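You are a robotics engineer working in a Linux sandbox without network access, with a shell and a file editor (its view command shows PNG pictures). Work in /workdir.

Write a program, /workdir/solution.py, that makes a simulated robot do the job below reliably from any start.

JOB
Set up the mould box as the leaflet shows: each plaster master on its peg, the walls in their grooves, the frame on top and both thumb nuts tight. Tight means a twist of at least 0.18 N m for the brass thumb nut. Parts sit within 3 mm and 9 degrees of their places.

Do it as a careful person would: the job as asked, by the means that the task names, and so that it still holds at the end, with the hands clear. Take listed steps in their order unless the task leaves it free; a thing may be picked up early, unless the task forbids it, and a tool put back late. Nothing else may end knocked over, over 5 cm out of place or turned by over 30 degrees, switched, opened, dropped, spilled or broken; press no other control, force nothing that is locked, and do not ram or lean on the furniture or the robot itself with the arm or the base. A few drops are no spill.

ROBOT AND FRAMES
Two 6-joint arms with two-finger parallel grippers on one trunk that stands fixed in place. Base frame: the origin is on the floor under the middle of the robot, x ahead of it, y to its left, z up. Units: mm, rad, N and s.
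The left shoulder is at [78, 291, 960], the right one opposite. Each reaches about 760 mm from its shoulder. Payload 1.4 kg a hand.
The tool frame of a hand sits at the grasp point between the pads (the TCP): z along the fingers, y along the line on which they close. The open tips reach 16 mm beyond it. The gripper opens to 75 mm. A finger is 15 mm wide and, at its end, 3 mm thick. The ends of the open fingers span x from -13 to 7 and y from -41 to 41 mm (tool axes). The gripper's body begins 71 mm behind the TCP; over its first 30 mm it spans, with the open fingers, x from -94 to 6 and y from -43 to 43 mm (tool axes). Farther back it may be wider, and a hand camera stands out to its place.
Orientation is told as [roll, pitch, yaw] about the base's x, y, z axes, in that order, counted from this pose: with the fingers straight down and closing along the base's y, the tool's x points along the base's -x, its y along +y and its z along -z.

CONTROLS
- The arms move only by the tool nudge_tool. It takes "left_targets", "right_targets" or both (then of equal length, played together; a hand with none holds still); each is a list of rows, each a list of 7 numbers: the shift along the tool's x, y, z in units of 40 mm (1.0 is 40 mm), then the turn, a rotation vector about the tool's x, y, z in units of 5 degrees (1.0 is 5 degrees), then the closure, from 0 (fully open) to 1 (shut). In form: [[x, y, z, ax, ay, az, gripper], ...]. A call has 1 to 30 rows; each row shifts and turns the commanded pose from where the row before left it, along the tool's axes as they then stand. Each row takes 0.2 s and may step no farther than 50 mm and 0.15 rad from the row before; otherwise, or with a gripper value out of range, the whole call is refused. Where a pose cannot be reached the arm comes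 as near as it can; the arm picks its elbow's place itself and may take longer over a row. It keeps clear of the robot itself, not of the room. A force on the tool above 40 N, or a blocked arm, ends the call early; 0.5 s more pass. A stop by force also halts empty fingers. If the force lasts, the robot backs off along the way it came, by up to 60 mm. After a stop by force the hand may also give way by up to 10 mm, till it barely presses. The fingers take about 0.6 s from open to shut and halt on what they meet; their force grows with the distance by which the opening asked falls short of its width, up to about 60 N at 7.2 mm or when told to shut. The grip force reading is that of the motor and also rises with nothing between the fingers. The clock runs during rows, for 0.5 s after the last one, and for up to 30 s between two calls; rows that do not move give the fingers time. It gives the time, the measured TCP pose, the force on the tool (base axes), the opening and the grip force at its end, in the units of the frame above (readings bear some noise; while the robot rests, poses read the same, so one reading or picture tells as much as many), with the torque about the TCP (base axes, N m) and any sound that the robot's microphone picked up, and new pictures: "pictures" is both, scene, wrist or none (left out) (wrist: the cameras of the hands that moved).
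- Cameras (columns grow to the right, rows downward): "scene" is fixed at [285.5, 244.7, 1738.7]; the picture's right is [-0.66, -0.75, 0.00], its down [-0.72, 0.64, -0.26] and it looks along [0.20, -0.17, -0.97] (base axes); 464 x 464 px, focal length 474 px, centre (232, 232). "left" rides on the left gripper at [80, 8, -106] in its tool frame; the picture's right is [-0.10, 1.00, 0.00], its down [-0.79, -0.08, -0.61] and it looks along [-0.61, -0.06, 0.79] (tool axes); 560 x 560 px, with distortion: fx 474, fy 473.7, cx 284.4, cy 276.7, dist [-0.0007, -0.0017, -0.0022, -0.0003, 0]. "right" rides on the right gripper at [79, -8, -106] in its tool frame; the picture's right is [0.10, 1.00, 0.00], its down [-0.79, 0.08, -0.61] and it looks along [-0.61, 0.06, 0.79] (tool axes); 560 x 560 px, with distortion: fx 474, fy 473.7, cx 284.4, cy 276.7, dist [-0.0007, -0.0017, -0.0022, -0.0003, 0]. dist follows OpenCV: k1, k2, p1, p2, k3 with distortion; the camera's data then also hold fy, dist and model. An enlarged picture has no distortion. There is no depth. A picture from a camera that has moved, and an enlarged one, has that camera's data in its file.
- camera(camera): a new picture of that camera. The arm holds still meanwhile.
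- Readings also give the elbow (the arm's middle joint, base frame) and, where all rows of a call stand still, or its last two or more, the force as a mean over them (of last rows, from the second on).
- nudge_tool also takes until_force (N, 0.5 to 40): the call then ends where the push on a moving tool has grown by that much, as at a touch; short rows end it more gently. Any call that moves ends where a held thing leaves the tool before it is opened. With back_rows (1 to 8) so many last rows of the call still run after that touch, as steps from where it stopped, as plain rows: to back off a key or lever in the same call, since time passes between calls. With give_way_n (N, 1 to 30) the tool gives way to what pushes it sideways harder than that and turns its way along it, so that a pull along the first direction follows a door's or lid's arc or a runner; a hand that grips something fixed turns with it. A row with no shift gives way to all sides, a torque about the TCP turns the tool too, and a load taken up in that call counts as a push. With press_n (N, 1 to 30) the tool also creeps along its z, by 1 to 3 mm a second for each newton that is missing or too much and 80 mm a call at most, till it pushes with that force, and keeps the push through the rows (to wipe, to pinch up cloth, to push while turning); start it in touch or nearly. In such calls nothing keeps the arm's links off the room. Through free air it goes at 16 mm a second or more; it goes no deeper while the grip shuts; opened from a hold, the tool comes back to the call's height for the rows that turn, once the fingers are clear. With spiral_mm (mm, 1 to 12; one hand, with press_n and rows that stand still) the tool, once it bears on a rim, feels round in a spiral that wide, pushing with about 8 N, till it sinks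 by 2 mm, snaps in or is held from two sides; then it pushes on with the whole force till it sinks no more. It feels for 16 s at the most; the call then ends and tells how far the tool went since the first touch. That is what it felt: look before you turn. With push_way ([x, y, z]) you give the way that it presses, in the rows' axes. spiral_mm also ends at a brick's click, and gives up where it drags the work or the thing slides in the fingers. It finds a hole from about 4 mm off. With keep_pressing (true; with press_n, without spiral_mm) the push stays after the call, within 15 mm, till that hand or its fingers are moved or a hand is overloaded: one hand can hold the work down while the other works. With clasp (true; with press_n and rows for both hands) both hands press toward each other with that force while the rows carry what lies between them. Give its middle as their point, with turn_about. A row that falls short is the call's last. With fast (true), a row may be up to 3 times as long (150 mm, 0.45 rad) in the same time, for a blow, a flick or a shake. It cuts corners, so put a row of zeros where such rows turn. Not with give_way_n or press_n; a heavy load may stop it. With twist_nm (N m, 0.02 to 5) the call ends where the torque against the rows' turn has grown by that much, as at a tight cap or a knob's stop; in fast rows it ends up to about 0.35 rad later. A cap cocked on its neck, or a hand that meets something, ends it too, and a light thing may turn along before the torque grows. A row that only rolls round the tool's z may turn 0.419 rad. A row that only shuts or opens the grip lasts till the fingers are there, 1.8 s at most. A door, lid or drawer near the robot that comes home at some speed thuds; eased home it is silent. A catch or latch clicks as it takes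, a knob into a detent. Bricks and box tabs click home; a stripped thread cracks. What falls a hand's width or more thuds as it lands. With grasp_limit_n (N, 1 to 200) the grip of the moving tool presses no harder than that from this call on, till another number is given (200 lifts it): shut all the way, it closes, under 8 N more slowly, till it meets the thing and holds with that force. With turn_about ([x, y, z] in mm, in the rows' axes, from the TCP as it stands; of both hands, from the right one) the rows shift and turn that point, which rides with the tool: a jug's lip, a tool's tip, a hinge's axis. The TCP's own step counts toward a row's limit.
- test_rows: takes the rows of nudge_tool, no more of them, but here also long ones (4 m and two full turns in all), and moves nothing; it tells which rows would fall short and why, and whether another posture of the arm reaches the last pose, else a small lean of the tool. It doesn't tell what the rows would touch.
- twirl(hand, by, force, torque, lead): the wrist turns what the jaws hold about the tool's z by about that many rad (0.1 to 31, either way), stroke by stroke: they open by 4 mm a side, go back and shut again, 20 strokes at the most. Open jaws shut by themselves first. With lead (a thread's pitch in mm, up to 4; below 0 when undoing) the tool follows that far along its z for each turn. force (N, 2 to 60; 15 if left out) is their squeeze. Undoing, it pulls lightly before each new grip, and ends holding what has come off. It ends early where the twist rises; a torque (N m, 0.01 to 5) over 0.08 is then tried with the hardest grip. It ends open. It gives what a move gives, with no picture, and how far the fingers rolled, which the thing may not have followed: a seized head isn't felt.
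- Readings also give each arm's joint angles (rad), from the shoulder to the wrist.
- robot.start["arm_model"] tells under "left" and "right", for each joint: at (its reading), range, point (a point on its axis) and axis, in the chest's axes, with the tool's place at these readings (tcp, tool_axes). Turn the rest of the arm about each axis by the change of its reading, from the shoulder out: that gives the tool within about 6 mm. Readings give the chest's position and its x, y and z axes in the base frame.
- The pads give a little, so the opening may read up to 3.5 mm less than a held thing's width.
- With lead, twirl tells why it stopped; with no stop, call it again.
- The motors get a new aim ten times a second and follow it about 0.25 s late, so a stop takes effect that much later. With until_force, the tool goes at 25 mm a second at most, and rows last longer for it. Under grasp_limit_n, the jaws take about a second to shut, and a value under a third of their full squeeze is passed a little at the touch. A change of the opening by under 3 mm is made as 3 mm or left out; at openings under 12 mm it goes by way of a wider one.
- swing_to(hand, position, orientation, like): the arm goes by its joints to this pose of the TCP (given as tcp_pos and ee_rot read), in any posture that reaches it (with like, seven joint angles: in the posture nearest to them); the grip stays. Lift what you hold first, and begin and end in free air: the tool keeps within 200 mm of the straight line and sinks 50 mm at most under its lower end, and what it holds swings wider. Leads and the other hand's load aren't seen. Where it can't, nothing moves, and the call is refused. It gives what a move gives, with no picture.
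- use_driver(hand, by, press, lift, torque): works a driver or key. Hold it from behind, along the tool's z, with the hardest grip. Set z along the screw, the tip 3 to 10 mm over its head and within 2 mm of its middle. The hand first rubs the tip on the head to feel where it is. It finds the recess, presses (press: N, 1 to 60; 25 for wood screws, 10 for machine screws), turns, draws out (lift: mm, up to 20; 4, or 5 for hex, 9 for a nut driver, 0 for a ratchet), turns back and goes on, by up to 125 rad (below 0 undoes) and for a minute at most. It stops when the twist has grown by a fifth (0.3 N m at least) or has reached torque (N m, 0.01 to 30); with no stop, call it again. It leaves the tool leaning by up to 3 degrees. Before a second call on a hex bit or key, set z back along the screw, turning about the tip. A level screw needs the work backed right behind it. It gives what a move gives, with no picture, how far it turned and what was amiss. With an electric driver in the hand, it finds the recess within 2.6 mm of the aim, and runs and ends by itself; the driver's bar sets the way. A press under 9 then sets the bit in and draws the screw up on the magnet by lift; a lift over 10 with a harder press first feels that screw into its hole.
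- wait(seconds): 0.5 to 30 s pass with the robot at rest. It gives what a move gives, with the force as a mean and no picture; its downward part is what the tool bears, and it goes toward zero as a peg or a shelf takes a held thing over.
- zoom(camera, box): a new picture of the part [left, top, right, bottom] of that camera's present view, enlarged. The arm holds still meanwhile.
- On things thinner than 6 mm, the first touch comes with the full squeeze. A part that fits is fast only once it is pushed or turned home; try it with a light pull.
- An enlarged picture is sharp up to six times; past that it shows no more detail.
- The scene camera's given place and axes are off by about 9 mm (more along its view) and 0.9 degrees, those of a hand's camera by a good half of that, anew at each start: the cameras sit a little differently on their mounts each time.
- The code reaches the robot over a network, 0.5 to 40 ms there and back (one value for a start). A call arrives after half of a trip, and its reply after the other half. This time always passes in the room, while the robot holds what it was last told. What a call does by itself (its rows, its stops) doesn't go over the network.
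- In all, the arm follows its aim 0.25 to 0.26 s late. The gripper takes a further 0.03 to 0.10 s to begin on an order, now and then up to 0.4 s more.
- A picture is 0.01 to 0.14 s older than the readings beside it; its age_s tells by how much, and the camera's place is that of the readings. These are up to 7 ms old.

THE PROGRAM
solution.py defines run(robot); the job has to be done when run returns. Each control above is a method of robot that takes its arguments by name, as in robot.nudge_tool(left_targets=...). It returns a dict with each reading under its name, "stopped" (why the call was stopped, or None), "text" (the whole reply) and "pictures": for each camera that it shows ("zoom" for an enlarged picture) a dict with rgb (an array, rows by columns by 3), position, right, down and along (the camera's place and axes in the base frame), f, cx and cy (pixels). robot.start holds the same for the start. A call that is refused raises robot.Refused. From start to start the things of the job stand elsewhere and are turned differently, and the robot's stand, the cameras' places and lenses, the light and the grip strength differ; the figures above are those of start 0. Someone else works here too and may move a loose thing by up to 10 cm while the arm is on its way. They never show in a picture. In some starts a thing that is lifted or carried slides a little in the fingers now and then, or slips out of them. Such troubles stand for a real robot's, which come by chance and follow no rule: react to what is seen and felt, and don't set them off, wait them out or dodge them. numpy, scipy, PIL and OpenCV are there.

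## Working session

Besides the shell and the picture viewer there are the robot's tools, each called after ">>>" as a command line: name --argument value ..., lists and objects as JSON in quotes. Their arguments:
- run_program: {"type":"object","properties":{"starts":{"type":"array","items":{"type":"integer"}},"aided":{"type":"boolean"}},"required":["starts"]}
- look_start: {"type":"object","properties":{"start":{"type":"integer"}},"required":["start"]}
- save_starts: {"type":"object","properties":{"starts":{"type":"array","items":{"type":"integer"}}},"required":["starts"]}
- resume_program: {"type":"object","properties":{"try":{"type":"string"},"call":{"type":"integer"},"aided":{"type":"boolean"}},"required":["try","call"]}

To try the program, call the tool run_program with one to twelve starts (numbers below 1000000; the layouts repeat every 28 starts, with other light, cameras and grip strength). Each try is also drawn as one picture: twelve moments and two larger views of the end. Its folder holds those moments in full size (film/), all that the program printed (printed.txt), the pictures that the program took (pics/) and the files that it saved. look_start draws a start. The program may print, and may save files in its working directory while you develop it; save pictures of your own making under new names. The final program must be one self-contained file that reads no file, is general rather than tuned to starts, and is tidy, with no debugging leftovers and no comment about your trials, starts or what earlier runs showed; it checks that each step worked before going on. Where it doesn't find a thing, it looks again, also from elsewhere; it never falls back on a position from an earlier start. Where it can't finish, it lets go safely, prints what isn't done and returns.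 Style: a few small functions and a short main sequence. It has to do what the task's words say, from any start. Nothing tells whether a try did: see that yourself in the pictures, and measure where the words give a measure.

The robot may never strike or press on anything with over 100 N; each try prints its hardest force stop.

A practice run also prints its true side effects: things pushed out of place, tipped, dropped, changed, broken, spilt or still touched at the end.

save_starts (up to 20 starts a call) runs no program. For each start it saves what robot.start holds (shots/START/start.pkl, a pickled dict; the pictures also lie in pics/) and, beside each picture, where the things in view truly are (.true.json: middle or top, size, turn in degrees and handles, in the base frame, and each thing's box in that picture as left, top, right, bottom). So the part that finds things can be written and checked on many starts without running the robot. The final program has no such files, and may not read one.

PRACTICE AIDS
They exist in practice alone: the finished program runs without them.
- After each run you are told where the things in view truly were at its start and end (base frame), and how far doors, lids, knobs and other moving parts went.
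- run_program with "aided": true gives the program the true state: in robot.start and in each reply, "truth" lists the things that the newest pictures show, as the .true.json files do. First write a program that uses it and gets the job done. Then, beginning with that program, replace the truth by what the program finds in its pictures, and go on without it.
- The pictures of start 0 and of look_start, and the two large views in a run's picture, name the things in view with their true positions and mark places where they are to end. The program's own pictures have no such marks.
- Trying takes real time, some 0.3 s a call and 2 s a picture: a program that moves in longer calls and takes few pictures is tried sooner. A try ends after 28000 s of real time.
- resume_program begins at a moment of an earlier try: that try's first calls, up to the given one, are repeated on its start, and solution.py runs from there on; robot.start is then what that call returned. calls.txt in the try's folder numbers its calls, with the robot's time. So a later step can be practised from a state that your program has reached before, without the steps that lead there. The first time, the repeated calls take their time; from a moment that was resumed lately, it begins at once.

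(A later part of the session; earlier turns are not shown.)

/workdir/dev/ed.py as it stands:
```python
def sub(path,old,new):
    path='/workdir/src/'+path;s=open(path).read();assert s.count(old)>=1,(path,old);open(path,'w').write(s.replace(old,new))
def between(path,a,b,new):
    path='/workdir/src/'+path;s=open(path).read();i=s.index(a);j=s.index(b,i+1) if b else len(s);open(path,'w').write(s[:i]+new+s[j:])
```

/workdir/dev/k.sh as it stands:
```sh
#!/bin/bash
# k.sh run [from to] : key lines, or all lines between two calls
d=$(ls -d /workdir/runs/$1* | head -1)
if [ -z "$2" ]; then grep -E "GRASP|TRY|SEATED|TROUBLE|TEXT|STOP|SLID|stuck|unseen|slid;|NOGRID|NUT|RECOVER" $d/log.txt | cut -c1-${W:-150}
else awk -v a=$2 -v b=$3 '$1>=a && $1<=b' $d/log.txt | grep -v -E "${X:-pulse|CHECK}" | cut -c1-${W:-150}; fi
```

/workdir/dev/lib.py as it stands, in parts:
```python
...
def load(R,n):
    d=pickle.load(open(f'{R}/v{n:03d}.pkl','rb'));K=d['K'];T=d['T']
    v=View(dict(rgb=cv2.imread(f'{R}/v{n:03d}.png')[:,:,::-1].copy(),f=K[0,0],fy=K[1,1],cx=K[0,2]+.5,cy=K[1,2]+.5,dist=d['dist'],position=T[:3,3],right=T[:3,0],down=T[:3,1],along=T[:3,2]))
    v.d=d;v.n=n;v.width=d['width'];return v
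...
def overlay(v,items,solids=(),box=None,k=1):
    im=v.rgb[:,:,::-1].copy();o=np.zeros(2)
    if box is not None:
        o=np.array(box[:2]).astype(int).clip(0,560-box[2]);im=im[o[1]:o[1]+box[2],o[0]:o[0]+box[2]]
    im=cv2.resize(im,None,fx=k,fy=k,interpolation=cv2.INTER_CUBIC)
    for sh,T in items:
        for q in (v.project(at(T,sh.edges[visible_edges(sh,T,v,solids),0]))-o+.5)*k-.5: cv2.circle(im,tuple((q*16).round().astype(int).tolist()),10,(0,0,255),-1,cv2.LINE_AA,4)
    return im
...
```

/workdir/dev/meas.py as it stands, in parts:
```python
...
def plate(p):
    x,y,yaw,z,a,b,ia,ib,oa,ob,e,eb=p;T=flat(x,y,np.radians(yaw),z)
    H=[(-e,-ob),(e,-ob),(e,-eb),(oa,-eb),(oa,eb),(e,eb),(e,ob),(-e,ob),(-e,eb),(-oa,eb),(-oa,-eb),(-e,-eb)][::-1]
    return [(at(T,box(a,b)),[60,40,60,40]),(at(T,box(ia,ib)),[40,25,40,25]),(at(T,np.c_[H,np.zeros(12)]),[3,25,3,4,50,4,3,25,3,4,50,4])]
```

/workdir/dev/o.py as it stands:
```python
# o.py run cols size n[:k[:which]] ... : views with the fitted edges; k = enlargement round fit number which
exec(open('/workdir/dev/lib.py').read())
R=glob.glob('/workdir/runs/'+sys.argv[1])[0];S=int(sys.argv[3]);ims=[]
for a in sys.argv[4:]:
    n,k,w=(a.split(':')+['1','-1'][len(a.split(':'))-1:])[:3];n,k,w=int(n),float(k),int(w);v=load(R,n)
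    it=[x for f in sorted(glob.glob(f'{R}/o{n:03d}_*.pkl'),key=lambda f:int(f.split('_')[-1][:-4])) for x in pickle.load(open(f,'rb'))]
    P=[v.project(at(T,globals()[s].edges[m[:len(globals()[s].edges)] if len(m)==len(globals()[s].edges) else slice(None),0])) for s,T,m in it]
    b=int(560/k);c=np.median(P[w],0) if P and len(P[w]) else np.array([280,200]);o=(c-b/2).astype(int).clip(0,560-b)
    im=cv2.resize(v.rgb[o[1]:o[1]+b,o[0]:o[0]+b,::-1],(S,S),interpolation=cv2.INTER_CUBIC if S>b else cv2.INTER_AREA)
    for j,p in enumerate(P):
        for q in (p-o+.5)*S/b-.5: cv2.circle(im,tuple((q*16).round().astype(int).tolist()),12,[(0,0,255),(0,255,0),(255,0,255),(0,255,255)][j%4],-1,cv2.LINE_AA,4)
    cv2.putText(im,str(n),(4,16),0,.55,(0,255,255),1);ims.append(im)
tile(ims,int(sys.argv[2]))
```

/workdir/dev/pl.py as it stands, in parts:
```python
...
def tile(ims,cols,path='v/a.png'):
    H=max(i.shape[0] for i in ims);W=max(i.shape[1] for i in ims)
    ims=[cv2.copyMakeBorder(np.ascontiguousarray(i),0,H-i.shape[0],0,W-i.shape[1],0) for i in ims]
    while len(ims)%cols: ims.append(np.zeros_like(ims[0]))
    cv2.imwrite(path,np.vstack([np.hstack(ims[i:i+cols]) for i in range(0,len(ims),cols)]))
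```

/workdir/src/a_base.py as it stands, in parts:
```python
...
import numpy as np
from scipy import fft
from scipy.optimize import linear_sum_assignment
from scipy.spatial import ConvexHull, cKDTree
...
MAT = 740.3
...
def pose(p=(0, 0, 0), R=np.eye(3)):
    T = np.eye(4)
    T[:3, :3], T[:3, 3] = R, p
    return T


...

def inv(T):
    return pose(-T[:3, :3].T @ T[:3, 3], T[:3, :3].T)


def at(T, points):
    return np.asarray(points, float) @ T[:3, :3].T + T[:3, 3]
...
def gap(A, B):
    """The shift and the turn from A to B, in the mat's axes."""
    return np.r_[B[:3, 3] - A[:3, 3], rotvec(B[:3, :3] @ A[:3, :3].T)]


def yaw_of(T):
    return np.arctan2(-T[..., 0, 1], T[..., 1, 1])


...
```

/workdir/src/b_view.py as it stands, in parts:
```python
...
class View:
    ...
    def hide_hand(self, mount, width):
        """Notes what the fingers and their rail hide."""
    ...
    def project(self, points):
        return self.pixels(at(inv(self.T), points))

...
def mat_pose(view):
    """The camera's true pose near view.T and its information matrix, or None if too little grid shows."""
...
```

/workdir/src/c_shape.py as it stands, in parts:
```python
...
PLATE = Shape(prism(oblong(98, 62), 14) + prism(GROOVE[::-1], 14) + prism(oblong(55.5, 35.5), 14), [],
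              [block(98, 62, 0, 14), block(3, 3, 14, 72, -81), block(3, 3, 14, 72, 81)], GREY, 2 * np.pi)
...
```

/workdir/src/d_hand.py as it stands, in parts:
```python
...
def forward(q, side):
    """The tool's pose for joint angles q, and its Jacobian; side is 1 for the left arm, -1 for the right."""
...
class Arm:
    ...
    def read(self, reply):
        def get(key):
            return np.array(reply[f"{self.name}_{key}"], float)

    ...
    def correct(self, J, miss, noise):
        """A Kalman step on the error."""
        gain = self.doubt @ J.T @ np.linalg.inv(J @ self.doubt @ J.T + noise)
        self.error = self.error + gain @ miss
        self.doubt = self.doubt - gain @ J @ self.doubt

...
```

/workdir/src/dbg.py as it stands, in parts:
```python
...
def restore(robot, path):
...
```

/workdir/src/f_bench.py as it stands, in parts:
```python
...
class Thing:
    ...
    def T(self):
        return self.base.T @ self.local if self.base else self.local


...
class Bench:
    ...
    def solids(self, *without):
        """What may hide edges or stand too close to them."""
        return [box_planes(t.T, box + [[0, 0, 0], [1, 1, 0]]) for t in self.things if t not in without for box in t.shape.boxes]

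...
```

>>> run_program --starts '[0,1,2,3,7,9,11,13]' --aided true

```text
start 0: the program ran to its end; ended at 670 s after 419 calls; force stops 0; side effects: none; picture: runs/022_start0/film.png
truly, at the start (base frame, mm): grooved mould plate middle [491.0, 125.0, 776.0], turned 0.0 degrees; wall block master middle [362.0, 300.0, 749.0], turned -133.0 degrees; double step master middle [347.0, 221.0, 751.0], turned -102.0 degrees; fluted column master middle [447.0, -43.0, 752.0], turned -168.0 degrees; floor square master middle [385.0, -92.0, 746.0], turned -52.0 degrees; long mould wall middle [581.0, 339.0, 767.0], turned -75.0 degrees; short mould wall middle [500.0, 318.0, 767.0], turned -75.0 degrees; long mould wall middle [540.0, 328.0, 767.0], turned -75.0 degrees; short mould wall middle [459.0, 307.0, 767.0], turned -75.0 degrees; clamping frame middle [510.0, -210.0, 757.0], turned -66.0 degrees; brass thumb nut middle [364.0, 26.0, 747.0], turned -3.0 degrees; brass thumb nut middle [513.0, -44.0, 747.0], turned 148.0 degrees; slotted parts holder middle [520.0, 323.0, 749.0], turned -75.0 degrees; ribbed parts rest middle [510.0, -210.0, 747.0], turned -66.0 degrees
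truly, at the end (base frame, mm): grooved mould plate middle [423.0, 106.0, 776.0], turned -25.0 degrees; wall block master middle [407.0, 133.0, 763.0], turned 155.0 degrees; double step master middle [455.0, 107.0, 765.0], turned -25.0 degrees; fluted column master middle [437.0, 78.0, 766.0], turned 13.0 degrees; floor square master middle [391.0, 104.0, 760.0], turned -25.0 degrees; long mould wall middle [404.0, 67.0, 770.0], turned 155.0 degrees; short mould wall middle [477.0, 80.0, 773.0], turned 65.0 degrees; long mould wall middle [441.0, 142.0, 770.0], turned -25.0 degrees; short mould wall middle [369.0, 131.0, 770.0], turned -116.0 degrees; clamping frame middle [510.0, -210.0, 757.0], turned -66.0 degrees; brass thumb nut middle [364.0, 26.0, 747.0], turned -3.0 degrees; brass thumb nut middle [513.0, -44.0, 747.0], turned 148.0 degrees; slotted parts holder middle [520.0, 323.0, 749.0], turned -75.0 degrees; ribbed parts rest middle [510.0, -210.0, 747.0], turned -66.0 degrees; leaflet middle [790.0, -42.0, 873.0], turned -94.0 degrees
Trying again: the thumb nut is not where it was.
Trying again: the long wall is not in its seat.
Trying again: the short wall is not in its seat.

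start 1: the program ran to its end; ended at 391 s after 234 calls; force stops 0; side effects: none; picture: runs/022_start1/film.png
truly, at the start (base frame, mm): grooved mould plate middle [466.0, 107.0, 776.0], turned 113.0 degrees; wall block master middle [302.0, 154.0, 749.0], turned 63.0 degrees; double step master middle [321.0, 101.0, 751.0], turned 179.0 degrees; fluted column master middle [318.0, 52.0, 752.0], turned -61.0 degrees; floor square master middle [242.0, -154.0, 746.0], turned -71.0 degrees; long mould wall middle [448.0, 305.0, 767.0], turned -123.0 degrees; short mould wall middle [378.0, 351.0, 767.0], turned -123.0 degrees; long mould wall middle [413.0, 328.0, 767.0], turned -123.0 degrees; short mould wall middle [343.0, 374.0, 767.0], turned -123.0 degrees; clamping frame middle [426.0, -141.0, 757.0], turned -84.0 degrees; brass thumb nut middle [266.0, 4.0, 747.0], turned 116.0 degrees; brass thumb nut middle [321.0, -15.0, 747.0], turned -163.0 degrees; slotted parts holder middle [396.0, 339.0, 749.0], turned -123.0 degrees; ribbed parts rest middle [426.0, -141.0, 747.0], turned -84.0 degrees
truly, at the end (base frame, mm): grooved mould plate middle [434.0, 107.0, 776.0], turned 77.0 degrees; wall block master middle [412.0, 85.0, 763.0], turned 77.0 degrees; double step master middle [426.0, 138.0, 765.0], turned 77.0 degrees; fluted column master middle [459.0, 126.0, 766.0], turned -125.0 degrees; floor square master middle [243.0, -158.0, 753.0], turned -72.0 degrees; long mould wall middle [448.0, 305.0, 767.0], turned -123.0 degrees; short mould wall middle [378.0, 351.0, 767.0], turned -123.0 degrees; long mould wall middle [413.0, 328.0, 767.0], turned -123.0 degrees; short mould wall middle [343.0, 374.0, 767.0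], turned -123.0 degrees; clamping frame middle [426.0, -141.0, 757.0], turned -84.0 degrees; brass thumb nut middle [266.0, 4.0, 747.0], turned 116.0 degrees; brass thumb nut middle [321.0, -15.0, 747.0], turned -163.0 degrees; slotted parts holder middle [396.0, 339.0, 749.0], turned -123.0 degrees; ribbed parts rest middle [426.0, -141.0, 747.0], turned -84.0 degrees
Trying again: the fingers missed the floor square.
Trying again: a part is out of reach.
Trying again: a part is out of reach.

start 2: the program ran to its end; ended at 307 s after 176 calls; force stops 0; side effects: mo plate is still touched; picture: runs/022_start2/film.png
truly, at the start (base frame, mm): grooved mould plate middle [557.0, 92.0, 776.0], turned -79.0 degrees; wall block master middle [683.0, 126.0, 749.0], turned 45.0 degrees; double step master middle [724.0, 362.0, 751.0], turned -51.0 degrees; fluted column master middle [413.0, 196.0, 752.0], turned 174.0 degrees; floor square master middle [382.0, 119.0, 746.0], turned 131.0 degrees; long mould wall middle [596.0, 360.0, 767.0], turned -72.0 degrees; short mould wall middle [517.0, 334.0, 767.0], turned -72.0 degrees; long mould wall middle [556.0, 347.0, 767.0], turned -72.0 degrees; short mould wall middle [477.0, 321.0, 767.0], turned -72.0 degrees; clamping frame middle [559.0, -189.0, 757.0], turned -84.0 degrees; brass thumb nut middle [403.0, -48.0, 747.0], turned 37.0 degrees; brass thumb nut middle [442.0, 120.0, 747.0], turned 175.0 degrees; ribbed parts rest middle [559.0, -189.0, 747.0], turned -84.0 degrees; door middle [-100.0, 672.0, 999.0], turned to 0.0 degrees (shut 0.0, open 100.0); slotted parts holder middle [537.0, 341.0, 749.0], turned -72.0 degrees
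truly, at the end (base frame, mm): grooved mould plate middle [559.0, 51.0, 776.0], turned -75.0 degrees; wall block master middle [683.0, 126.0, 749.0], turned 45.0 degrees; double step master middle [724.0, 362.0, 751.0], turned -51.0 degrees; fluted column master middle [354.0, 232.0, 752.0], turned -176.0 degrees; floor square master middle [338.0, 39.0, 746.0], turned 130.0 degrees; long mould wall middle [596.0, 360.0, 767.0], turned -72.0 degrees; short mould wall middle [517.0, 334.0, 767.0], turned -72.0 degrees; long mould wall middle [556.0, 347.0, 767.0], turned -72.0 degrees; short mould wall middle [477.0, 321.0, 767.0], turned -72.0 degrees; clamping frame middle [559.0, -189.0, 757.0], turned -84.0 degrees; brass thumb nut middle [403.0, -48.0, 747.0], turned 37.0 degrees; brass thumb nut middle [354.0, 371.0, 747.0], turned -171.0 degrees; slotted parts holder middle [537.0, 341.0, 749.0], turned -72.0 degrees; ribbed parts rest middle [559.0, -189.0, 747.0], turned -84.0 degrees; leaflet middle [832.0, 12.0, 873.0], turned -86.0 degrees
truly, parts that move: door turns from 0 (shut) to 100 (open) degrees: 0 at the start, 0 to 0 on the way, 0 at the end
Trying again: the plate has moved.
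Trying again: the fingers missed the plate.
Trying again: the fingers missed the plate.

start 3: the program ran to its end; ended at 498 s after 307 calls; force stops 0; side effects: none; picture: runs/022_start3/film.png
truly, at the start (base frame, mm): grooved mould plate middle [443.0, 191.0, 776.0], turned 80.0 degrees; wall block master middle [295.0, 494.0, 749.0], turned 9.0 degrees; double step master middle [255.0, 376.0, 751.0], turned -101.0 degrees; fluted column master middle [296.0, 314.0, 752.0], turned -6.0 degrees; floor square master middle [257.0, 131.0, 746.0], turned -66.0 degrees; long mould wall middle [488.0, 380.0, 767.0], turned -118.0 degrees; short mould wall middle [414.0, 420.0, 767.0], turned -118.0 degrees; long mould wall middle [451.0, 400.0, 767.0], turned -118.0 degrees; short mould wall middle [377.0, 439.0, 767.0], turned -118.0 degrees; clamping frame middle [430.0, -34.0, 757.0], turned -108.0 degrees; brass thumb nut middle [236.0, -36.0, 747.0], turned -171.0 degrees; brass thumb nut middle [315.0, 69.0, 747.0], turned 88.0 degrees; slotted parts holder middle [432.0, 410.0, 749.0], turned -118.0 degrees; ribbed parts rest middle [430.0, -34.0, 747.0], turned -108.0 degrees
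truly, at the end (base frame, mm): grooved mould plate middle [443.0, 191.0, 776.0], turned 80.0 degrees; wall block master middle [422.0, 168.0, 763.0], turned 80.0 degrees; double step master middle [433.0, 221.0, 765.0], turned 80.0 degrees; fluted column master middle [466.0, 211.0, 766.0], turned -36.0 degrees; floor square master middle [454.0, 160.0, 760.0], turned 81.0 degrees; long mould wall middle [482.0, 184.0, 770.0], turned -100.0 degrees; short mould wall middle [414.0, 419.0, 767.0], turned -118.0 degrees; long mould wall middle [403.0, 198.0, 770.0], turned 80.0 degrees; short mould wall middle [277.0, 184.0, 762.0], turned 160.0 degrees; clamping frame middle [430.0, -34.0, 757.0], turned -108.0 degrees; brass thumb nut middle [236.0, -36.0, 747.0], turned -171.0 degrees; brass thumb nut middle [315.0, 69.0, 747.0], turned 88.0 degrees; slotted parts holder middle [433.0, 409.0, 749.0], turned -118.0 degrees
Trying again: the plate is not where it was.
Trying again: the long wall is not where it was.
Trying again: a part is out of reach.

start 7: the program crashed; ended at 738 s after 457 calls; force stops 0; side effects: none; picture: runs/022_start7/film.png
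truly, at the start (base frame, mm): grooved mould plate middle [552.0, 127.0, 776.0], turned -76.0 degrees; wall block master middle [463.0, 336.0, 749.0], turned 120.0 degrees; double step master middle [352.0, 437.0, 751.0], turned 45.0 degrees; fluted column master middle [487.0, -41.0, 752.0], turned -2.0 degrees; floor square master middle [459.0, -125.0, 746.0], turned -55.0 degrees; long mould wall middle [665.0, 364.0, 767.0], turned -88.0 degrees; short mould wall middle [581.0, 362.0, 767.0], turned -88.0 degrees; long mould wall middle [623.0, 363.0, 767.0], turned -88.0 degrees; short mould wall middle [539.0, 361.0, 767.0], turned -88.0 degrees; clamping frame middle [574.0, -170.0, 757.0], turned -90.0 degrees; brass thumb nut middle [396.0, -79.0, 747.0], turned 57.0 degrees; brass thumb nut middle [407.0, 205.0, 747.0], turned -50.0 degrees; ribbed parts rest middle [574.0, -170.0, 747.0], turned -90.0 degrees; door middle [-100.0, 722.0, 999.0], turned to 0.0 degrees (shut 0.0, open 100.0)
truly, at the end (base frame, mm): grooved mould plate middle [421.0, 79.0, 776.0], turned -52.0 degrees; wall block master middle [419.0, 110.0, 763.0], turned 128.0 degrees; double step master middle [450.0, 66.0, 765.0], turned -52.0 degrees; fluted column master middle [420.0, 48.0, 766.0], turned 176.0 degrees; floor square master middle [392.0, 92.0, 760.0], turned -52.0 degrees; long mould wall middle [387.0, 53.0, 770.0], turned 128.0 degrees; short mould wall middle [385.0, 126.0, 770.0], turned -142.0 degrees; long mould wall middle [452.0, 103.0, 770.0], turned -52.0 degrees; short mould wall middle [457.0, 32.0, 770.0], turned -142.0 degrees; clamping frame middle [561.0, -171.0, 757.0], turned -91.0 degrees; brass thumb nut middle [396.0, -79.0, 747.0],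 turned 57.0 degrees; brass thumb nut middle [373.0, 230.0, 747.0], turned -45.0 degrees; slotted parts holder middle [586.0, 363.0, 749.0], turned -90.0 degrees; ribbed parts rest middle [574.0, -170.0, 747.0], turned -90.0 degrees
truly, parts that move: door turns from 0 (shut) to 100 (open) degrees: 0 at the start, 0 to 0 on the way, 0 at the end
Trying again: the long wall is not in its seat.
Trying again: the frame slipped out of the fingers.
Traceback (most recent call last):
  File "solution.py", line 1689, in run
    robot=Spy(robot);b=Bench(robot);work(b);save(b,'end')
                                    ~~~~^^^
  File "solution.py", line 1617, in work
    next_step(bench)
    ~~~~~~~~~^^^^^^^
  File "solution.py", line 1600, in next_step
    seat_part(bench, fetch(bench, shape, seat), seat)
                     ~~~~~^^^^^^^^^^^^^^^^^^^^
  File "solution.py", line 1573, in fetch
    slide_holder(bench, -holder_too_far(bench))
    ~~~~~~~~~~~~^^^^^^^^^^^^^^^^^^^^^^^^^^^^^^^
  File "solution.py", line 1546, in slide_holder
    drag(bench, bench.holder, lambda: holder_plan(bench, distance))
    ~~~~^^^^^^^^^^^^^^^^^^^^^^^^^^^^^^^^^^^^^^^^^^^^^^^^^^^^^^^^^^^
  File "solution.py", line 1532, in drag
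    plan, in_the_way = planner()
                       ~~~~~~~^^
  File "solution.py", line 1546, in <lambda>
    drag(bench, bench.holder, lambda: holder_plan(bench, distance))
                                      ~~~~~~~~~~~^^^^^^^^^^^^^^^^^
  File "solution.py", line 1278, in holder_plan
    handle = min((t for t in bench.all_of(SHORT_WALL) if t.base is holder), key=lambda t: t.local[1, 3])
ValueError: min() iterable argument is empty

start 9: the program ran to its end; ended at 655 s after 439 calls; force stops 0; side effects: none; picture: runs/022_start9/film.png
truly, at the start (base frame, mm): grooved mould plate middle [450.0, 55.0, 776.0], turned -83.0 degrees; wall block master middle [639.0, 401.0, 749.0], turned 15.0 degrees; double step master middle [385.0, 208.0, 751.0], turned 58.0 degrees; fluted column master middle [328.0, -189.0, 752.0], turned -76.0 degrees; floor square master middle [301.0, 80.0, 746.0], turned 165.0 degrees; long mould wall middle [604.0, 230.0, 767.0], turned -102.0 degrees; short mould wall middle [522.0, 247.0, 767.0], turned -102.0 degrees; long mould wall middle [563.0, 239.0, 767.0], turned -102.0 degrees; short mould wall middle [481.0, 256.0, 767.0], turned -102.0 degrees; clamping frame middle [553.0, -190.0, 757.0], turned -79.0 degrees; brass thumb nut middle [375.0, -156.0, 747.0], turned 93.0 degrees; brass thumb nut middle [458.0, -269.0, 747.0], turned 95.0 degrees; ribbed parts rest middle [553.0, -190.0, 747.0], turned -79.0 degrees; slotted parts holder middle [542.0, 243.0, 749.0], turned -102.0 degrees
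truly, at the end (base frame, mm): grooved mould plate middle [363.0, 46.0, 776.0], turned -46.0 degrees; wall block master middle [357.0, 76.0, 763.0], turned -46.0 degrees; double step master middle [393.0, 36.0, 765.0], turned -46.0 degrees; fluted column master middle [366.0, 16.0, 766.0], turned -77.0 degrees; floor square master middle [332.0, 55.0, 760.0], turned -137.0 degrees; long mould wall middle [334.0, 19.0, 770.0], turned 134.0 degrees; short mould wall middle [303.0, 372.0, 762.0], turned -100.0 degrees; long mould wall middle [391.0, 72.0, 770.0], turned -46.0 degrees; short mould wall middle [301.0, 247.0, 762.0], turned -100.0 degrees; clamping frame middle [553.0, -190.0, 757.0], turned -79.0 degrees; brass thumb nut middle [375.0, -156.0, 747.0], turned 93.0 degrees; brass thumb nut middle [458.0, -269.0, 747.0], turned 95.0 degrees; slotted parts holder middle [472.0, 258.0, 749.0], turned -102.0 degrees; ribbed parts rest middle [553.0, -190.0, 747.0], turned -79.0 degrees
Trying again: the short wall is out of reach.
Trying again: the short wall is out of reach.
Trying again: the short wall is out of reach.

start 11: the program ran to its end; ended at 631 s after 375 calls; force stops 0; side effects: mo long1 is still touched; picture: runs/022_start11/film.png
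truly, at the start (base frame, mm): grooved mould plate middle [516.0, 152.0, 776.0], turned -96.0 degrees; wall block master middle [621.0, 461.0, 749.0], turned 64.0 degrees; double step master middle [621.0, 277.0, 751.0], turned 35.0 degrees; fluted column master middle [443.0, 298.0, 752.0], turned -18.0 degrees; floor square master middle [668.0, 141.0, 746.0], turned 164.0 degrees; long mould wall middle [539.0, 410.0, 767.0], turned -89.0 degrees; short mould wall middle [455.0, 409.0, 767.0], turned -89.0 degrees; long mould wall middle [497.0, 410.0, 767.0], turned -89.0 degrees; short mould wall middle [413.0, 408.0, 767.0], turned -89.0 degrees; clamping frame middle [648.0, -81.0, 757.0], turned -92.0 degrees; brass thumb nut middle [381.0, 179.0, 747.0], turned 136.0 degrees; brass thumb nut middle [415.0, -121.0, 747.0], turned 3.0 degrees; door middle [-100.0, 772.0, 999.0], turned to 0.0 degrees (shut 0.0, open 100.0); slotted parts holder middle [476.0, 409.0, 749.0], turned -89.0 degrees; ribbed parts rest middle [648.0, -81.0, 747.0], turned -92.0 degrees
truly, at the end (base frame, mm): grooved mould plate middle [437.0, 91.0, 776.0], turned -120.0 degrees; wall block master middle [465.0, 106.0, 763.0], turned 60.0 degrees; double step master middle [436.0, 60.0, 765.0], turned -120.0 degrees; fluted column master middle [409.0, 80.0, 766.0], turned 60.0 degrees; floor square master middle [437.0, 124.0, 760.0], turned -30.0 degrees; long mould wall middle [471.0, 72.0, 770.0], turned -120.0 degrees; short mould wall middle [455.0, 409.0, 767.0], turned -89.0 degrees; long mould wall middle [458.0, 78.0, 802.0], turned -122.0 degrees; short mould wall middle [413.0, 408.0, 767.0], turned -89.0 degrees; clamping frame middle [648.0, -81.0, 757.0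], turned -92.0 degrees; brass thumb nut middle [381.0, 179.0, 747.0], turned 136.0 degrees; brass thumb nut middle [415.0, -121.0, 747.0], turned 3.0 degrees; ribbed parts rest middle [648.0, -81.0, 747.0], turned -92.0 degrees; slotted parts holder middle [476.0, 409.0, 749.0], turned -89.0 degrees; leaflet middle [849.0, 127.0, 873.0], turned -87.0 degrees
truly, parts that move: door turns from 0 (shut) to 100 (open) degrees: 0 at the start, 0 to 0 on the way, 0 at the end
Trying again: the column is not where it was.
Trying again: the plate is not where it was.
Trying again: the plate is not where it was.

start 13: the program ran to its end; ended at 388 s after 238 calls; force stops 0; side effects: none; picture: runs/022_start13/film.png
truly, at the start (base frame, mm): grooved mould plate middle [344.0, 193.0, 776.0], turned -101.0 degrees; wall block master middle [497.0, 468.0, 749.0], turned -3.0 degrees; double step master middle [448.0, 499.0, 751.0], turned -179.0 degrees; fluted column master middle [704.0, -1.0, 752.0], turned -129.0 degrees; floor square master middle [620.0, 165.0, 746.0], turned 171.0 degrees; long mould wall middle [597.0, 382.0, 767.0], turned -83.0 degrees; short mould wall middle [514.0, 372.0, 767.0], turned -83.0 degrees; long mould wall middle [555.0, 377.0, 767.0], turned -83.0 degrees; short mould wall middle [472.0, 367.0, 767.0], turned -83.0 degrees; clamping frame middle [515.0, -75.0, 757.0], turned -85.0 degrees; brass thumb nut middle [474.0, 105.0, 747.0], turned -148.0 degrees; brass thumb nut middle [539.0, 206.0, 747.0], turned 151.0 degrees; ribbed parts rest middle [515.0, -75.0, 747.0], turned -85.0 degrees; slotted parts holder middle [535.0, 374.0, 749.0], turned -83.0 degrees; door middle [-150.0, 772.0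, 999.0], turned to 0.0 degrees (shut 0.0, open 100.0)
truly, at the end (base frame, mm): grooved mould plate middle [345.0, 98.0, 776.0], turned -52.0 degrees; wall block master middle [342.0, 129.0, 763.0], turned 128.0 degrees; double step master middle [367.0, 99.0, 768.0], turned -77.0 degrees; fluted column master middle [704.0, -1.0, 752.0], turned -129.0 degrees; floor square master middle [620.0, 165.0, 746.0], turned 171.0 degrees; long mould wall middle [530.0, 372.0, 767.0], turned -84.0 degrees; short mould wall middle [446.0, 363.0, 767.0], turned -84.0 degrees; long mould wall middle [488.0, 367.0, 767.0], turned -84.0 degrees; short mould wall middle [403.0, 358.0, 767.0], turned -84.0 degrees; clamping frame middle [515.0, -75.0, 757.0], turned -85.0 degrees; brass thumb nut middle [474.0, 105.0, 747.0], turned -148.0 degrees; brass thumb nut middle [539.0, 206.0, 747.0], turned 151.0 degrees; slotted parts holder middle [467.0, 365.0, 749.0], turned -84.0 degrees
truly, parts that move: door turns from 0 (shut) to 100 (open) degrees: 0 at the start, 0 to 0 on the way, 0 at the end
Trying again: the double step would not go in.
Trying again: a part is out of reach.
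Trying again: a part is out of reach.
```

```bash
cd /workdir; sed -i 's/GRASP|TRY|SEATED|/GRASP|TRY|SITS|STRAIGHT|/' dev/k.sh; W=135 dev/k.sh 022_start0 | sed -n '/GRASP long wall/,$p' | grep -v NOGRID
```

```text
236 GRASP long wall left cost 2.38 at (528.4,343.3) lean 0.0 to (431.4,154)
260   TRY 0 long wall (-0.1,0.5,-0.5) (-0.1,-0.2,0.2) depth 6.24 F (-3.9,1.8,0.2)
265   SITS long wall True (0,-0.2,0.1) (-0.3,-0.2,0.1) T[0.7,-0.3,0.1 y0 t0]
265   SITS long wall True (-0.2,-0.3,0.5) (-0.5,-0.7,0.2) T[0.4,-0.2,0.5 y0 t0]
265 GRASP long wall left cost 4.53 at (569.1,354.3) lean 0.0 to (398.5,83.5)
291   TRY 0 long wall (-1.3,-0.3,5.6) (0.1,-0.2,0.4) depth 0.2 F (-1.3,1.1,7)
301   TRY 1 long wall (-0.3,-0.2,5.7) (-0.2,-0.2,0.4) depth 0.12 F (0.4,-1.5,7.9)
306   TRY 2 long wall (-0.5,0.5,5.8) (0.1,-0.3,0) depth -0.24 F (-2,1,7)
315   TRY 3 long wall (-0.9,2.7,0.3) (0.6,0,0.2) depth 5.58 F (-0.7,0.4,1.3)
320   SITS long wall False (-0.2,-2.9,0) (0,0,0) T[2.5,4.6,0.0 y0 t0]
320 TROUBLE the long wall is not in its seat
363 GRASP short wall left cost 4.94 at (447.3,321.5) lean 0.0 to (361.5,143.7)
386   TRY 0 short wall (1.6,2.8,37.3) (0.2,0.4,0) depth 6.44 F (0.9,-1,0)
387   stuck at 3.76
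392   SITS short wall True (0,0,0.2) (0.1,-0.1,0) T[0.6,-1.1,0.2 y-0 t0]
392   SITS long wall False (5.9,-0.8,0) (0,0,1.2) T[-5.5,2.9,0.0 y2 t0]
392   SITS long wall False (-2.1,0.2,0.5) (-0.5,-0.7,0.8) T[-3.3,-3.3,0.5 y1 t13]
392   SITS short wall True (0,0,0.2) (0.1,-0.1,0) T[0.6,-1.1,0.2 y-0 t0]
392 GRASP short wall left cost 4.99 at (487.9,332.3) lean 0.0 to (468.2,93.3)
413   TRY 0 short wall (2,0,37.4) (-0.1,0,0.3) depth 6.56 F (1.8,-0.8,-0.1)
414   stuck at 3.16
419   SITS short wall False (0,0,0) (0,0,0) T[-0.3,0.0,-3.0 y-0 t5]
419 TROUBLE the short wall is not in its seat
```

```bash
cd /workdir; W=140 X="pulse|CHECK|go |carry" dev/k.sh 022_start0 278 320
```

```text
278  VIEW 85  (-0.1,0.7,0.3)
278  load long wall (-0.1,0.1,-0.4) (0.2,-0.1,-0.5) s 0.85 T[0.9,-0.4,-0.1 y-0 t1]
281  VIEW 86  (0.3,1.3,-0.5)
281  load long wall (0.3,-0.1,-0.2) (0,-0.1,0) s 0.73 T[0.5,-1.0,-0.1 y0 t1]
281  sight plate (-0.1,-0.1,0) (0,0,0) s 0.8 T[0.2,-0.7,0.0 y-0 t0]
281  sight plate (0.1,0.5,0) (0,0,-0.2) s 0.67 T[0.2,-0.2,0.0 y-0 t0]
283  VIEW 87  (1.1,1.6,-0.4)
283  load long wall (-0.1,0.2,-0.1) (0.1,0.1,0.1) s 0.78 T[0.9,-0.7,-0.8 y0 t1]
283  sight plate (-0.3,1,0) (0,0,0.1) s 0.57 T[-0.1,0.8,0.0 y-0 t0]
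288   before (-1.4,0.1,8.2) (0,0.3,0.1)
289   landed (-3.1,0,5.1) (0,0.6,0.1) 0.22
291  VIEW 88  (0.2,0.7,1.5)
291  load long wall (-0.4,0.2,0.1) (0.2,0.5,0) s 0.73 T[0.6,-0.3,-0.4 y0 t0]
291  sight plate (-1.8,0.2,0) (0,0,-0.5) s 0.32 T[-1.8,1.0,0.0 y-0 t0]
291   TRY 0 long wall (-1.3,-0.3,5.6) (0.1,-0.2,0.4) depth 0.2 F (-1.3,1.1,7)
293  VIEW 89  (-1,-0.8,-1.5)
293  load long wall (0,0,0.1) (0,-0.1,0) s 0.76 T[1.0,-0.6,-0.6 y-0 t0]
293  sight plate (-0.7,2.5,0) (0,0,-0.4) s 0.39 T[-0.8,3.3,0.0 y-0 t0]
298   before (-1,0.6,7) (-0.1,0,-0.1)
299   landed (-2.4,0.6,5.4) (-0.1,0.3,0) 0.19
301  VIEW 90  (0.3,-0.4,1.7)
301  load long wall (-0.2,0.1,0) (0.1,0.1,0) s 0.77 T[0.6,-0.0,-0.3 y0 t0]
301  sight plate (-1,2.1,0) (0,0,-0.3) s 0.39 T[-1.0,2.9,0.0 y-0 t0]
301   TRY 1 long wall (-0.3,-0.2,5.7) (-0.2,-0.2,0.4) depth 0.12 F (0.4,-1.5,7.9)
303  VIEW 91  (0.2,0.3,-1.6)
303  load long wall (-0.1,0,0.1) (0,0.1,0) s 0.76 T[0.3,-0.9,0.1 y-0 t0]
303  sight plate (-0.8,2.4,0) (0,0,-0.3) s 0.39 T[-0.9,3.2,0.0 y-0 t0]
303   before (0,-0.1,8.1) (-0.1,-0.3,0.1)
304   landed (-2.2,0.1,5.2) (0,0.1,0.1) 0.69
306  VIEW 92  (0.3,0.4,1.3)
306  load long wall (-0.2,0.1,0.1) (0.1,0.2,-0.1) s 0.76 T[0.6,-0.6,-0.2 y-0 t0]
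306  sight plate (-1.9,0.1,0) (0,0,-0.5) s 0.32 T[-1.9,0.9,0.0 y-0 t0]
306   TRY 2 long wall (-0.5,0.5,5.8) (0.1,-0.3,0) depth -0.24 F (-2,1,7)
308  VIEW 93  (-0.2,0.3,-1.3)
308  load long wall (-0.1,0,0.1) (0,0.1,0) s 0.75 T[0.1,-0.5,0.3 y-0 t0]
308  sight plate (-0.9,2.4,0) (0,0,-0.3) s 0.41 T[-0.9,3.2,0.0 y-0 t0]
313   before (-1.5,0.7,8.8) (0.1,0.3,0.1)
314   landed (-1.1,2.2,-0.1) (0.5,0,0.2) 6.06
315  VIEW 94  (-0.4,-0.4,0.3)
315  load long wall (0,0,0.1) (0,0.1,0) s 0.69 T[-0.1,-0.7,0.3 y0 t1]
315  sight plate (-0.8,2.4,0) (0,0,-0.3) s 0.41 T[-0.9,3.2,0.0 y-0 t0]
315   TRY 3 long wall (-0.9,2.7,0.3) (0.6,0,0.2) depth 5.58 F (-0.7,0.4,1.3)
316   down (-0.9,2.6,0) (0.6,0,0.2) F (-2.8,3.3,1.9)
318  grip 11.9 -> 12.2 0.1
320  VIEW 95  (-0.1,0.1,-0.2)
320  sight plate (1,-1.1,0) (0,0,-0.8) s 0.09 T[1.0,-0.2,0.0 y-1 t0]
320 SEATED long wall
320  sight long wall (0,0,0) (7.7,-3.4,0.1) s 0.28 T[1.7,2.5,-0.2 y1 t0]
320   SITS long wall False (-0.2,-2.9,0) (0,0,0) T[2.5,4.6,0.0 y0 t0]
320 TROUBLE the long wall is not in its seat
```

```bash
cd /workdir; python3 dev/o.py 022_start0 2 640 86 88 89 95
```

```text
(no output)
```

View /workdir/v/a.png

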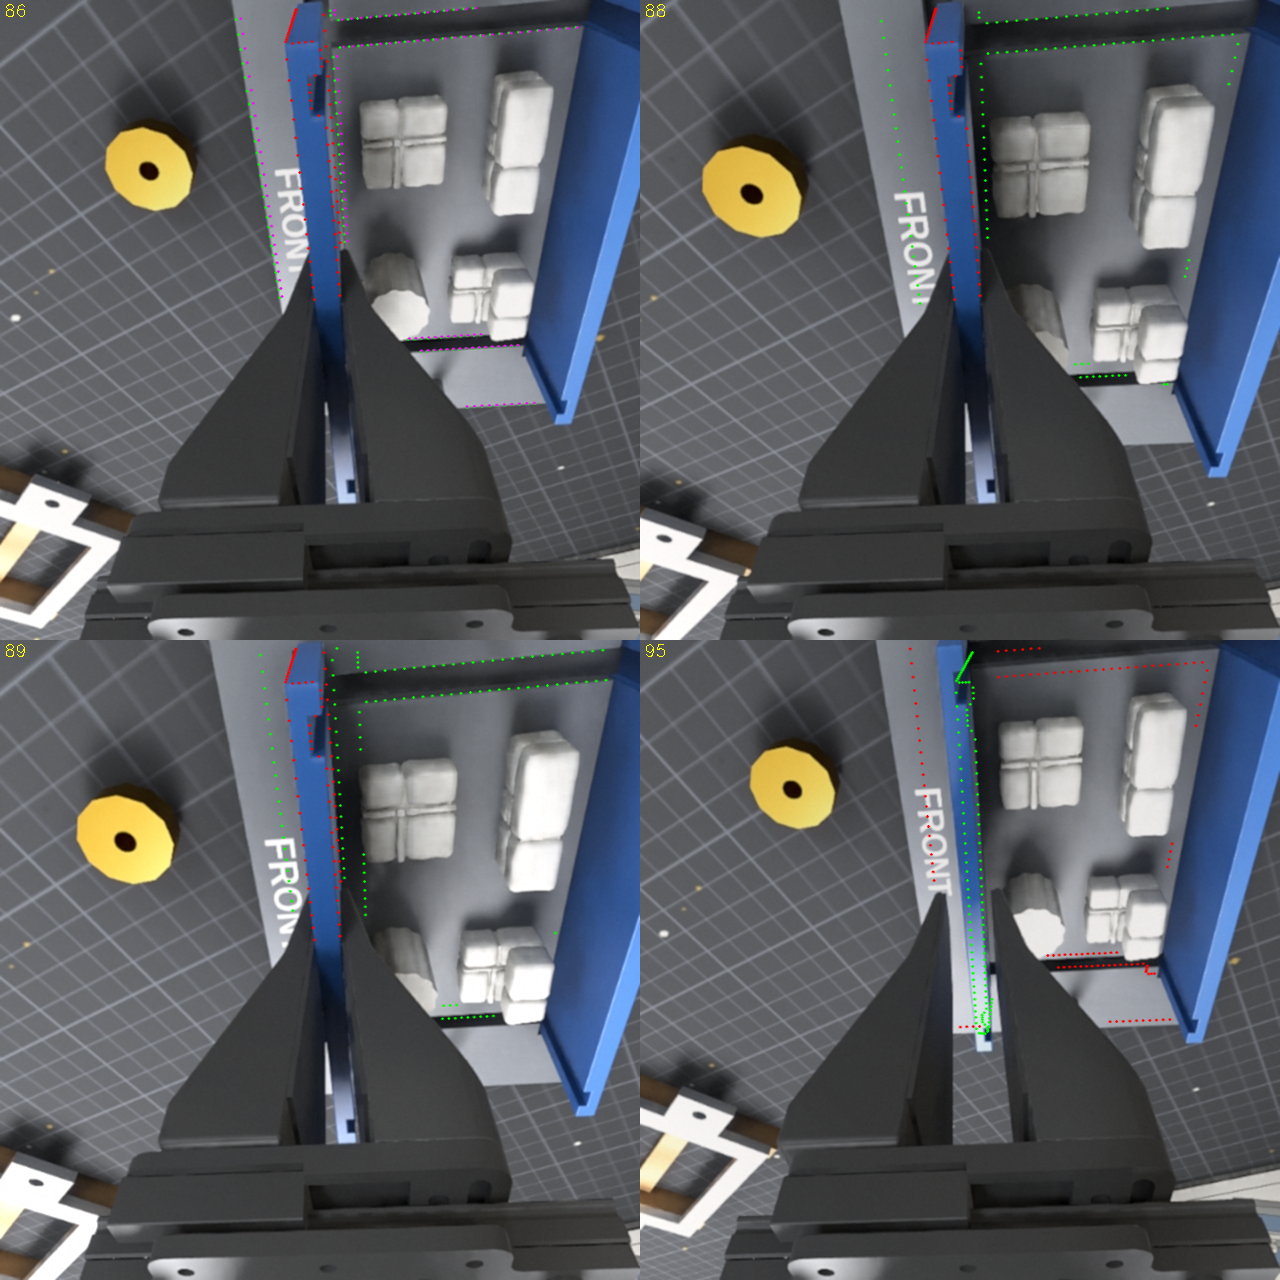

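```bash
cd /workdir; cat > /tmp/h.py <<'EOF'
exec(open('/workdir/dev/lib.py').read())
R='runs/022_start0'
for n in range(85,97):
    v=load(R,n);print(n,v.d['tool'][:3,3],[(t['name'][:8],t['centre'],t['yaw'],t['tilt']) for t in v.d['truth'] if 'plate' in t['name'] or 'long' in t['name']])
b=restore(None,R+'/ck_265.pkl');print(b.plate.T[:2,3],np.degrees(yaw_of(b.plate.T)))
EOF
python3 /tmp/h.py
```

```text
85 [567.08 348.54 799.39] [('grooved ', [427.0, 104.0, 776.0], -25.0, 0), ('long mou', [577.0, 339.0, 787.0], -75.0, 1), ('long mou', [443.0, 139.0, 770.0], -25.0, 0)]
86 [390.87  85.44 812.55] [('grooved ', [427.0, 104.0, 776.0], -25.0, 0), ('long mou', [408.0, 69.0, 800.0], 155.0, 1), ('long mou', [443.0, 139.0, 770.0], -25.0, 0)]
87 [390.44  88.64 789.03] [('grooved ', [427.0, 104.0, 776.0], -25.0, 0), ('long mou', [407.0, 72.0, 777.0], 155.0, 1), ('long mou', [443.0, 139.0, 770.0], -25.0, 0)]
88 [395.19  88.07 788.22] [('grooved ', [427.0, 104.0, 776.0], -25.0, 0), ('long mou', [412.0, 71.0, 776.0], 155.0, 0), ('long mou', [443.0, 139.0, 770.0], -25.0, 0)]
89 [391.64  86.7  789.96] [('grooved ', [427.0, 104.0, 776.0], -25.0, 0), ('long mou', [408.0, 70.0, 778.0], 155.0, 0), ('long mou', [443.0, 139.0, 770.0], -25.0, 0)]
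90 [394.21  88.25 788.14] [('grooved ', [427.0, 104.0, 776.0], -25.0, 0), ('long mou', [411.0, 71.0, 776.0], 155.0, 0), ('long mou', [443.0, 139.0, 770.0], -25.0, 0)]
91 [394.03  88.37 790.56] [('grooved ', [427.0, 104.0, 776.0], -25.0, 0), ('long mou', [411.0, 72.0, 778.0], 155.0, 0), ('long mou', [443.0, 139.0, 770.0], -25.0, 0)]
92 [394.37  87.67 788.11] [('grooved ', [427.0, 104.0, 776.0], -25.0, 0), ('long mou', [411.0, 71.0, 776.0], 155.0, 0), ('long mou', [443.0, 139.0, 770.0], -25.0, 0)]
93 [392.93  88.79 791.46] [('grooved ', [427.0, 104.0, 776.0], -25.0, 0), ('long mou', [410.0, 72.0, 779.0], 155.0, 0), ('long mou', [443.0, 139.0, 770.0], -25.0, 0)]
94 [393.68  85.74 782.35] [('grooved ', [427.0, 104.0, 776.0], -25.0, 0), ('long mou', [411.0, 69.0, 770.0], 155.0, 1), ('long mou', [443.0, 139.0, 770.0], -25.0, 0)]
95 [393.55  85.76 820.65] [('grooved ', [427.0, 104.0, 776.0], -25.0, 0), ('long mou', [410.0, 69.0, 770.0], 155.0, 0), ('long mou', [443.0, 139.0, 770.0], -25.0, 0)]
96 [255.73 108.02 988.54] [('grooved ', [427.0, 104.0, 776.0], -25.0, 0), ('long mou', [410.0, 69.0, 770.0], 155.0, 0), ('long mou', [443.0, 139.0, 770.0], -25.0, 0)]
[414.99 118.76] -25.10434637436316
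```

```bash
cd /workdir; cat > /tmp/h.py <<'EOF'
exec(open('/workdir/dev/lib.py').read())
R='runs/022_start0';b=restore(None,R+'/ck_265.pkl');ims=[]
for n in (86,87,88):
    v=load(R,n);v.hide_hand(v.d['mount'],v.width)
    im=overlay(v,[(PLATE,b.plate.T)],b.solids(b.plate))
    for x in np.arange(330,470,12.7):
        for y in np.arange(0,200,12.7):
            q=v.project(np.array([round(x/12.7)*12.7,round(y/12.7)*12.7,MAT]));cv2.circle(im,tuple(q.round().astype(int).tolist()),2,(0,255,0),-1)
    ims.append(im[:360,:420]);T0=v.T.copy();f=mat_pose(v);print(n,v.grid,gap(T0,f[0]),T0[:3,3])
tile(ims,3)
EOF
python3 /tmp/h.py
```

```text
86 (528, 0.96) [-0.03 -0.01 -0.03  0.   -0.    0.  ] [319.71 124.59 924.53]
87 (415, 0.95) [ 0.02  0.01  0.02 -0.    0.   -0.  ] [320.77 128.09 901.84]
88 (459, 0.95) [ 0.01  0.01  0.02  0.    0.   -0.  ] [323.75 128.75 899.48]
```

View /workdir/v/a.png

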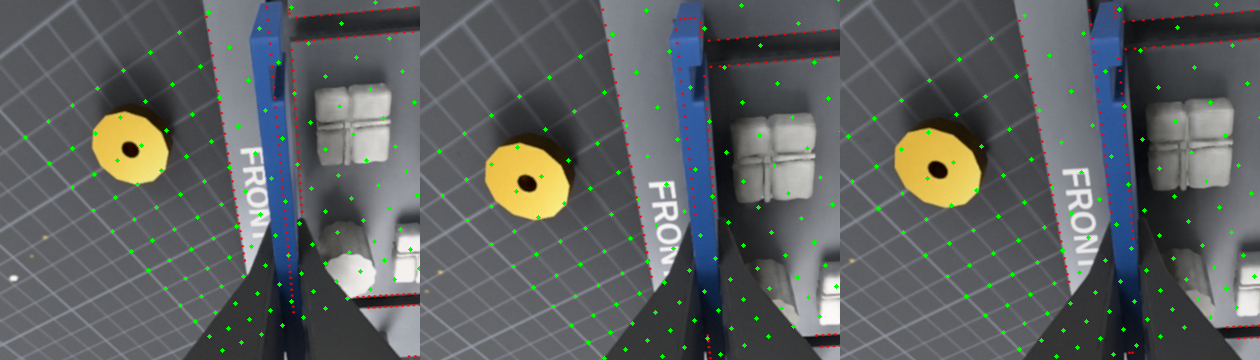

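```bash
cd /workdir; cat > /tmp/h.py <<'EOF'
exec(open('/workdir/dev/lib.py').read())
for R,c in (('022_start0',265),('022_start0',320),('021_start3',279)):
    b=restore(None,f'runs/{R}/ck_{c}.pkl');print(R,c,np.linalg.svd(b.plate.T[:3,:3])[1].round(5).tolist())
EOF
python3 /tmp/h.py; python3 - <<'EOF'
exec(open('/workdir/dev/ed.py').read())
sub('a_base.py','''def inv(T):
    return pose(-T[:3, :3].T @ T[:3, 3], T[:3, :3].T)


''','')
sub('a_base.py','from scipy import fft\n','from numpy.linalg import inv\nfrom scipy import fft\n')
sub('d_hand.py','np.linalg.inv(','inv(')
EOF
for s in 1 2; do echo == $s; W=125 dev/k.sh 022_start$s | grep -v -E "SITS.*True|TRY 0" | tail -9; done; W=150 X="pulse|CHECK" dev/k.sh 022_start1 $(grep "GRASP floor" runs/022_start1/log.txt | head -1 | cut -d' ' -f1) $(grep "TROUBLE" runs/022_start1/log.txt | head -1 | cut -d' ' -f1)
```

```text
022_start0 265 [1.0, 0.99946, 0.99844]
022_start0 320 [1.0, 0.9855, 0.95877]
021_start3 279 [1.02746, 1.01249, 1.0]
== 1
86 GRASP double step left cost 3.69 at (307.6,117) lean 0.0 to (412.7,153.2)
108 GRASP column left cost 1.26 at (304.6,67.9) lean 0.0 to (445,141.7)
128  SLID (-0.4,0.4,1.7) (-2.1,-2.3,0) s 0.39 0.75
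133 GRASP floor square left cost 5.68 at (229.1,-138.1) lean 0.0 to (430.3,91.7)
134 TEXT nudge_tool ['left hand out of reach, approached as far as the arm can: row 10 (row 10: joint 4 at its end (1 is at t
134 STOP
147 TROUBLE the fingers missed the floor square
190 TROUBLE a part is out of reach
234 TROUBLE a part is out of reach
== 2
42 GRASP floor square left cost 0.94 at (370.1,134.1) lean 0.0 to (328,52)
59 GRASP column left cost 0.83 at (401,210.7) lean 0.0 to (344,244)
78 GRASP thumb nut left cost 2.13 at (429.9,134.9) lean 0.0 to (344,388)
102 GRASP plate left cost 11.01 at (545.2,106.7) lean 0.0 to (400,120)
104 TROUBLE the plate has moved
108 GRASP plate left cost 11.06 at (536,105.9) lean 0.0 to (400,120)
121 TROUBLE the fingers missed the plate
164 GRASP plate left cost 11.17 at (536.3,106.2) lean 0.0 to (400,120)
176 TROUBLE the fingers missed the plate
133  VIEW 43  (-0.3,0.1,-0.9)
133  sight plate (0,0,0) (0,0,0) s 0.94 T[-0.7,0.3,0.0 y-0 t0]
133 SEATED column
133  sight column (0.2,0.2,0) (-0.1,0.1,0) s 0.84 T[-1.5,0.5,-0.0 y-8 t0]
133   SITS column True (0.2,-0.2,0) (0.1,0.1,0) T[-1.5,0.5,-0.0 y-8 t0]
133 GRASP floor square left cost 5.68 at (229.1,-138.1) lean 0.0 to (430.3,91.7)
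134 TEXT nudge_tool ['left hand out of reach, approached as far as the arm can: row 10 (row 10: joint 4 at its end (1 is at the shoulder); short by 40
134 STOP
135 left carry (229,-137,814) h 849.27 room 21.04 miss (-96.6,-43.4,-30.7)
136  VIEW 44  (-0.2,2.5,0.4)
136  sight floor square (-0.1,-0.2,0) (0,0,-1.3) s 0.85 T[-0.7,0.4,0.0 y-1 t0]
137  go (2.3,0.8,-3.6) (1,-29,44,-19,-8,5)
141  VIEW 45  (0.6,9.9,-11.9)
141  sight floor square (-1.1,-1,0) (0,0,-0.1) s 0.2 T[9.2,4.4,-7.0 y-3 t90]
144  go (-1.9,4,-8.2) (-1,-16,-3,-2,-1,1)
147  grip 0 -> 11.7 24.1
147   grasp miss (0.8,-0.3,1) (-0.1,0.3,0.2)
147 TROUBLE the fingers missed the floor square
```

```bash
cd /workdir; grep "^134 TEXT" runs/022_start1/log.txt | cut -c1-700; sed -n 133,142p runs/022_start1/calls.txt | cut -c1-200; cat > /tmp/h.py <<'EOF'
exec(open('/workdir/dev/lib.py').read())
for n in (43,44,45):
    v=load('runs/022_start1',n);print(n,v.d['q'],v.d['told'][:3,3],gap(forward(v.d['q'],1)[0],v.d['told']),v.d['tool'][:3,3],np.degrees(yaw_of(v.d['tool'])))
EOF
python3 /tmp/h.py; python3 dev/o.py 022_start1 2 500 44 45; python3 -c "
import pickle;s=pickle.load(open('shots/0/start.pkl','rb'))
for j in s['arm_model']['left']['joints'] if 'joints' in s['arm_model']['left'] else [s['arm_model']['left']]: print(j.get('range') if isinstance(j,dict) else j)"
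```

```text
134 TEXT nudge_tool ['left hand out of reach, approached as far as the arm can: row 10 (row 10: joint 4 at its end (1 is at the shoulder); short by 40.0 mm and 0.052 rad)']
133 220.6 s camera
134 224.0 s nudge_tool
135 224.8 s swing_to
136 224.8 s camera
137 227.5 s nudge_tool
138 228.7 s nudge_tool
139 229.9 s nudge_tool
140 231.0 s nudge_tool
141 231.0 s camera
142 232.3 s nudge_tool
43 [ 0.44  0.99  1.04  1.15  1.56 -0.27] [456.  124.  811.7] [-0.04 -0.   -0.01  0.   -0.    0.  ] [445.26 141.89 813.27] -42.381061827566846
44 [ 0.98  1.29  0.32  1.47  1.55 -0.08] [ 332.9 -111.5  843.9] [-0.    0.04 -0.01 -0.   -0.   -0.  ] [325.11 -91.24 845.09] -62.57665813233843
45 [ 1.19  1.44  0.27  1.39  1.53 -0.02] [ 238.8 -166.1  778.8] [-0.    0.04  0.01 -0.   -0.   -0.  ] [ 232.38 -136.81  767.94] -71.67232695372118
[[-2.58309, 3.01942], [-1.53589, 2.05949], [0.0, 0.0], [0.03491, 3.05433], [-1.53589, 1.53589], [0.03491, 3.10669], [-2.05949, 2.05949]]
```

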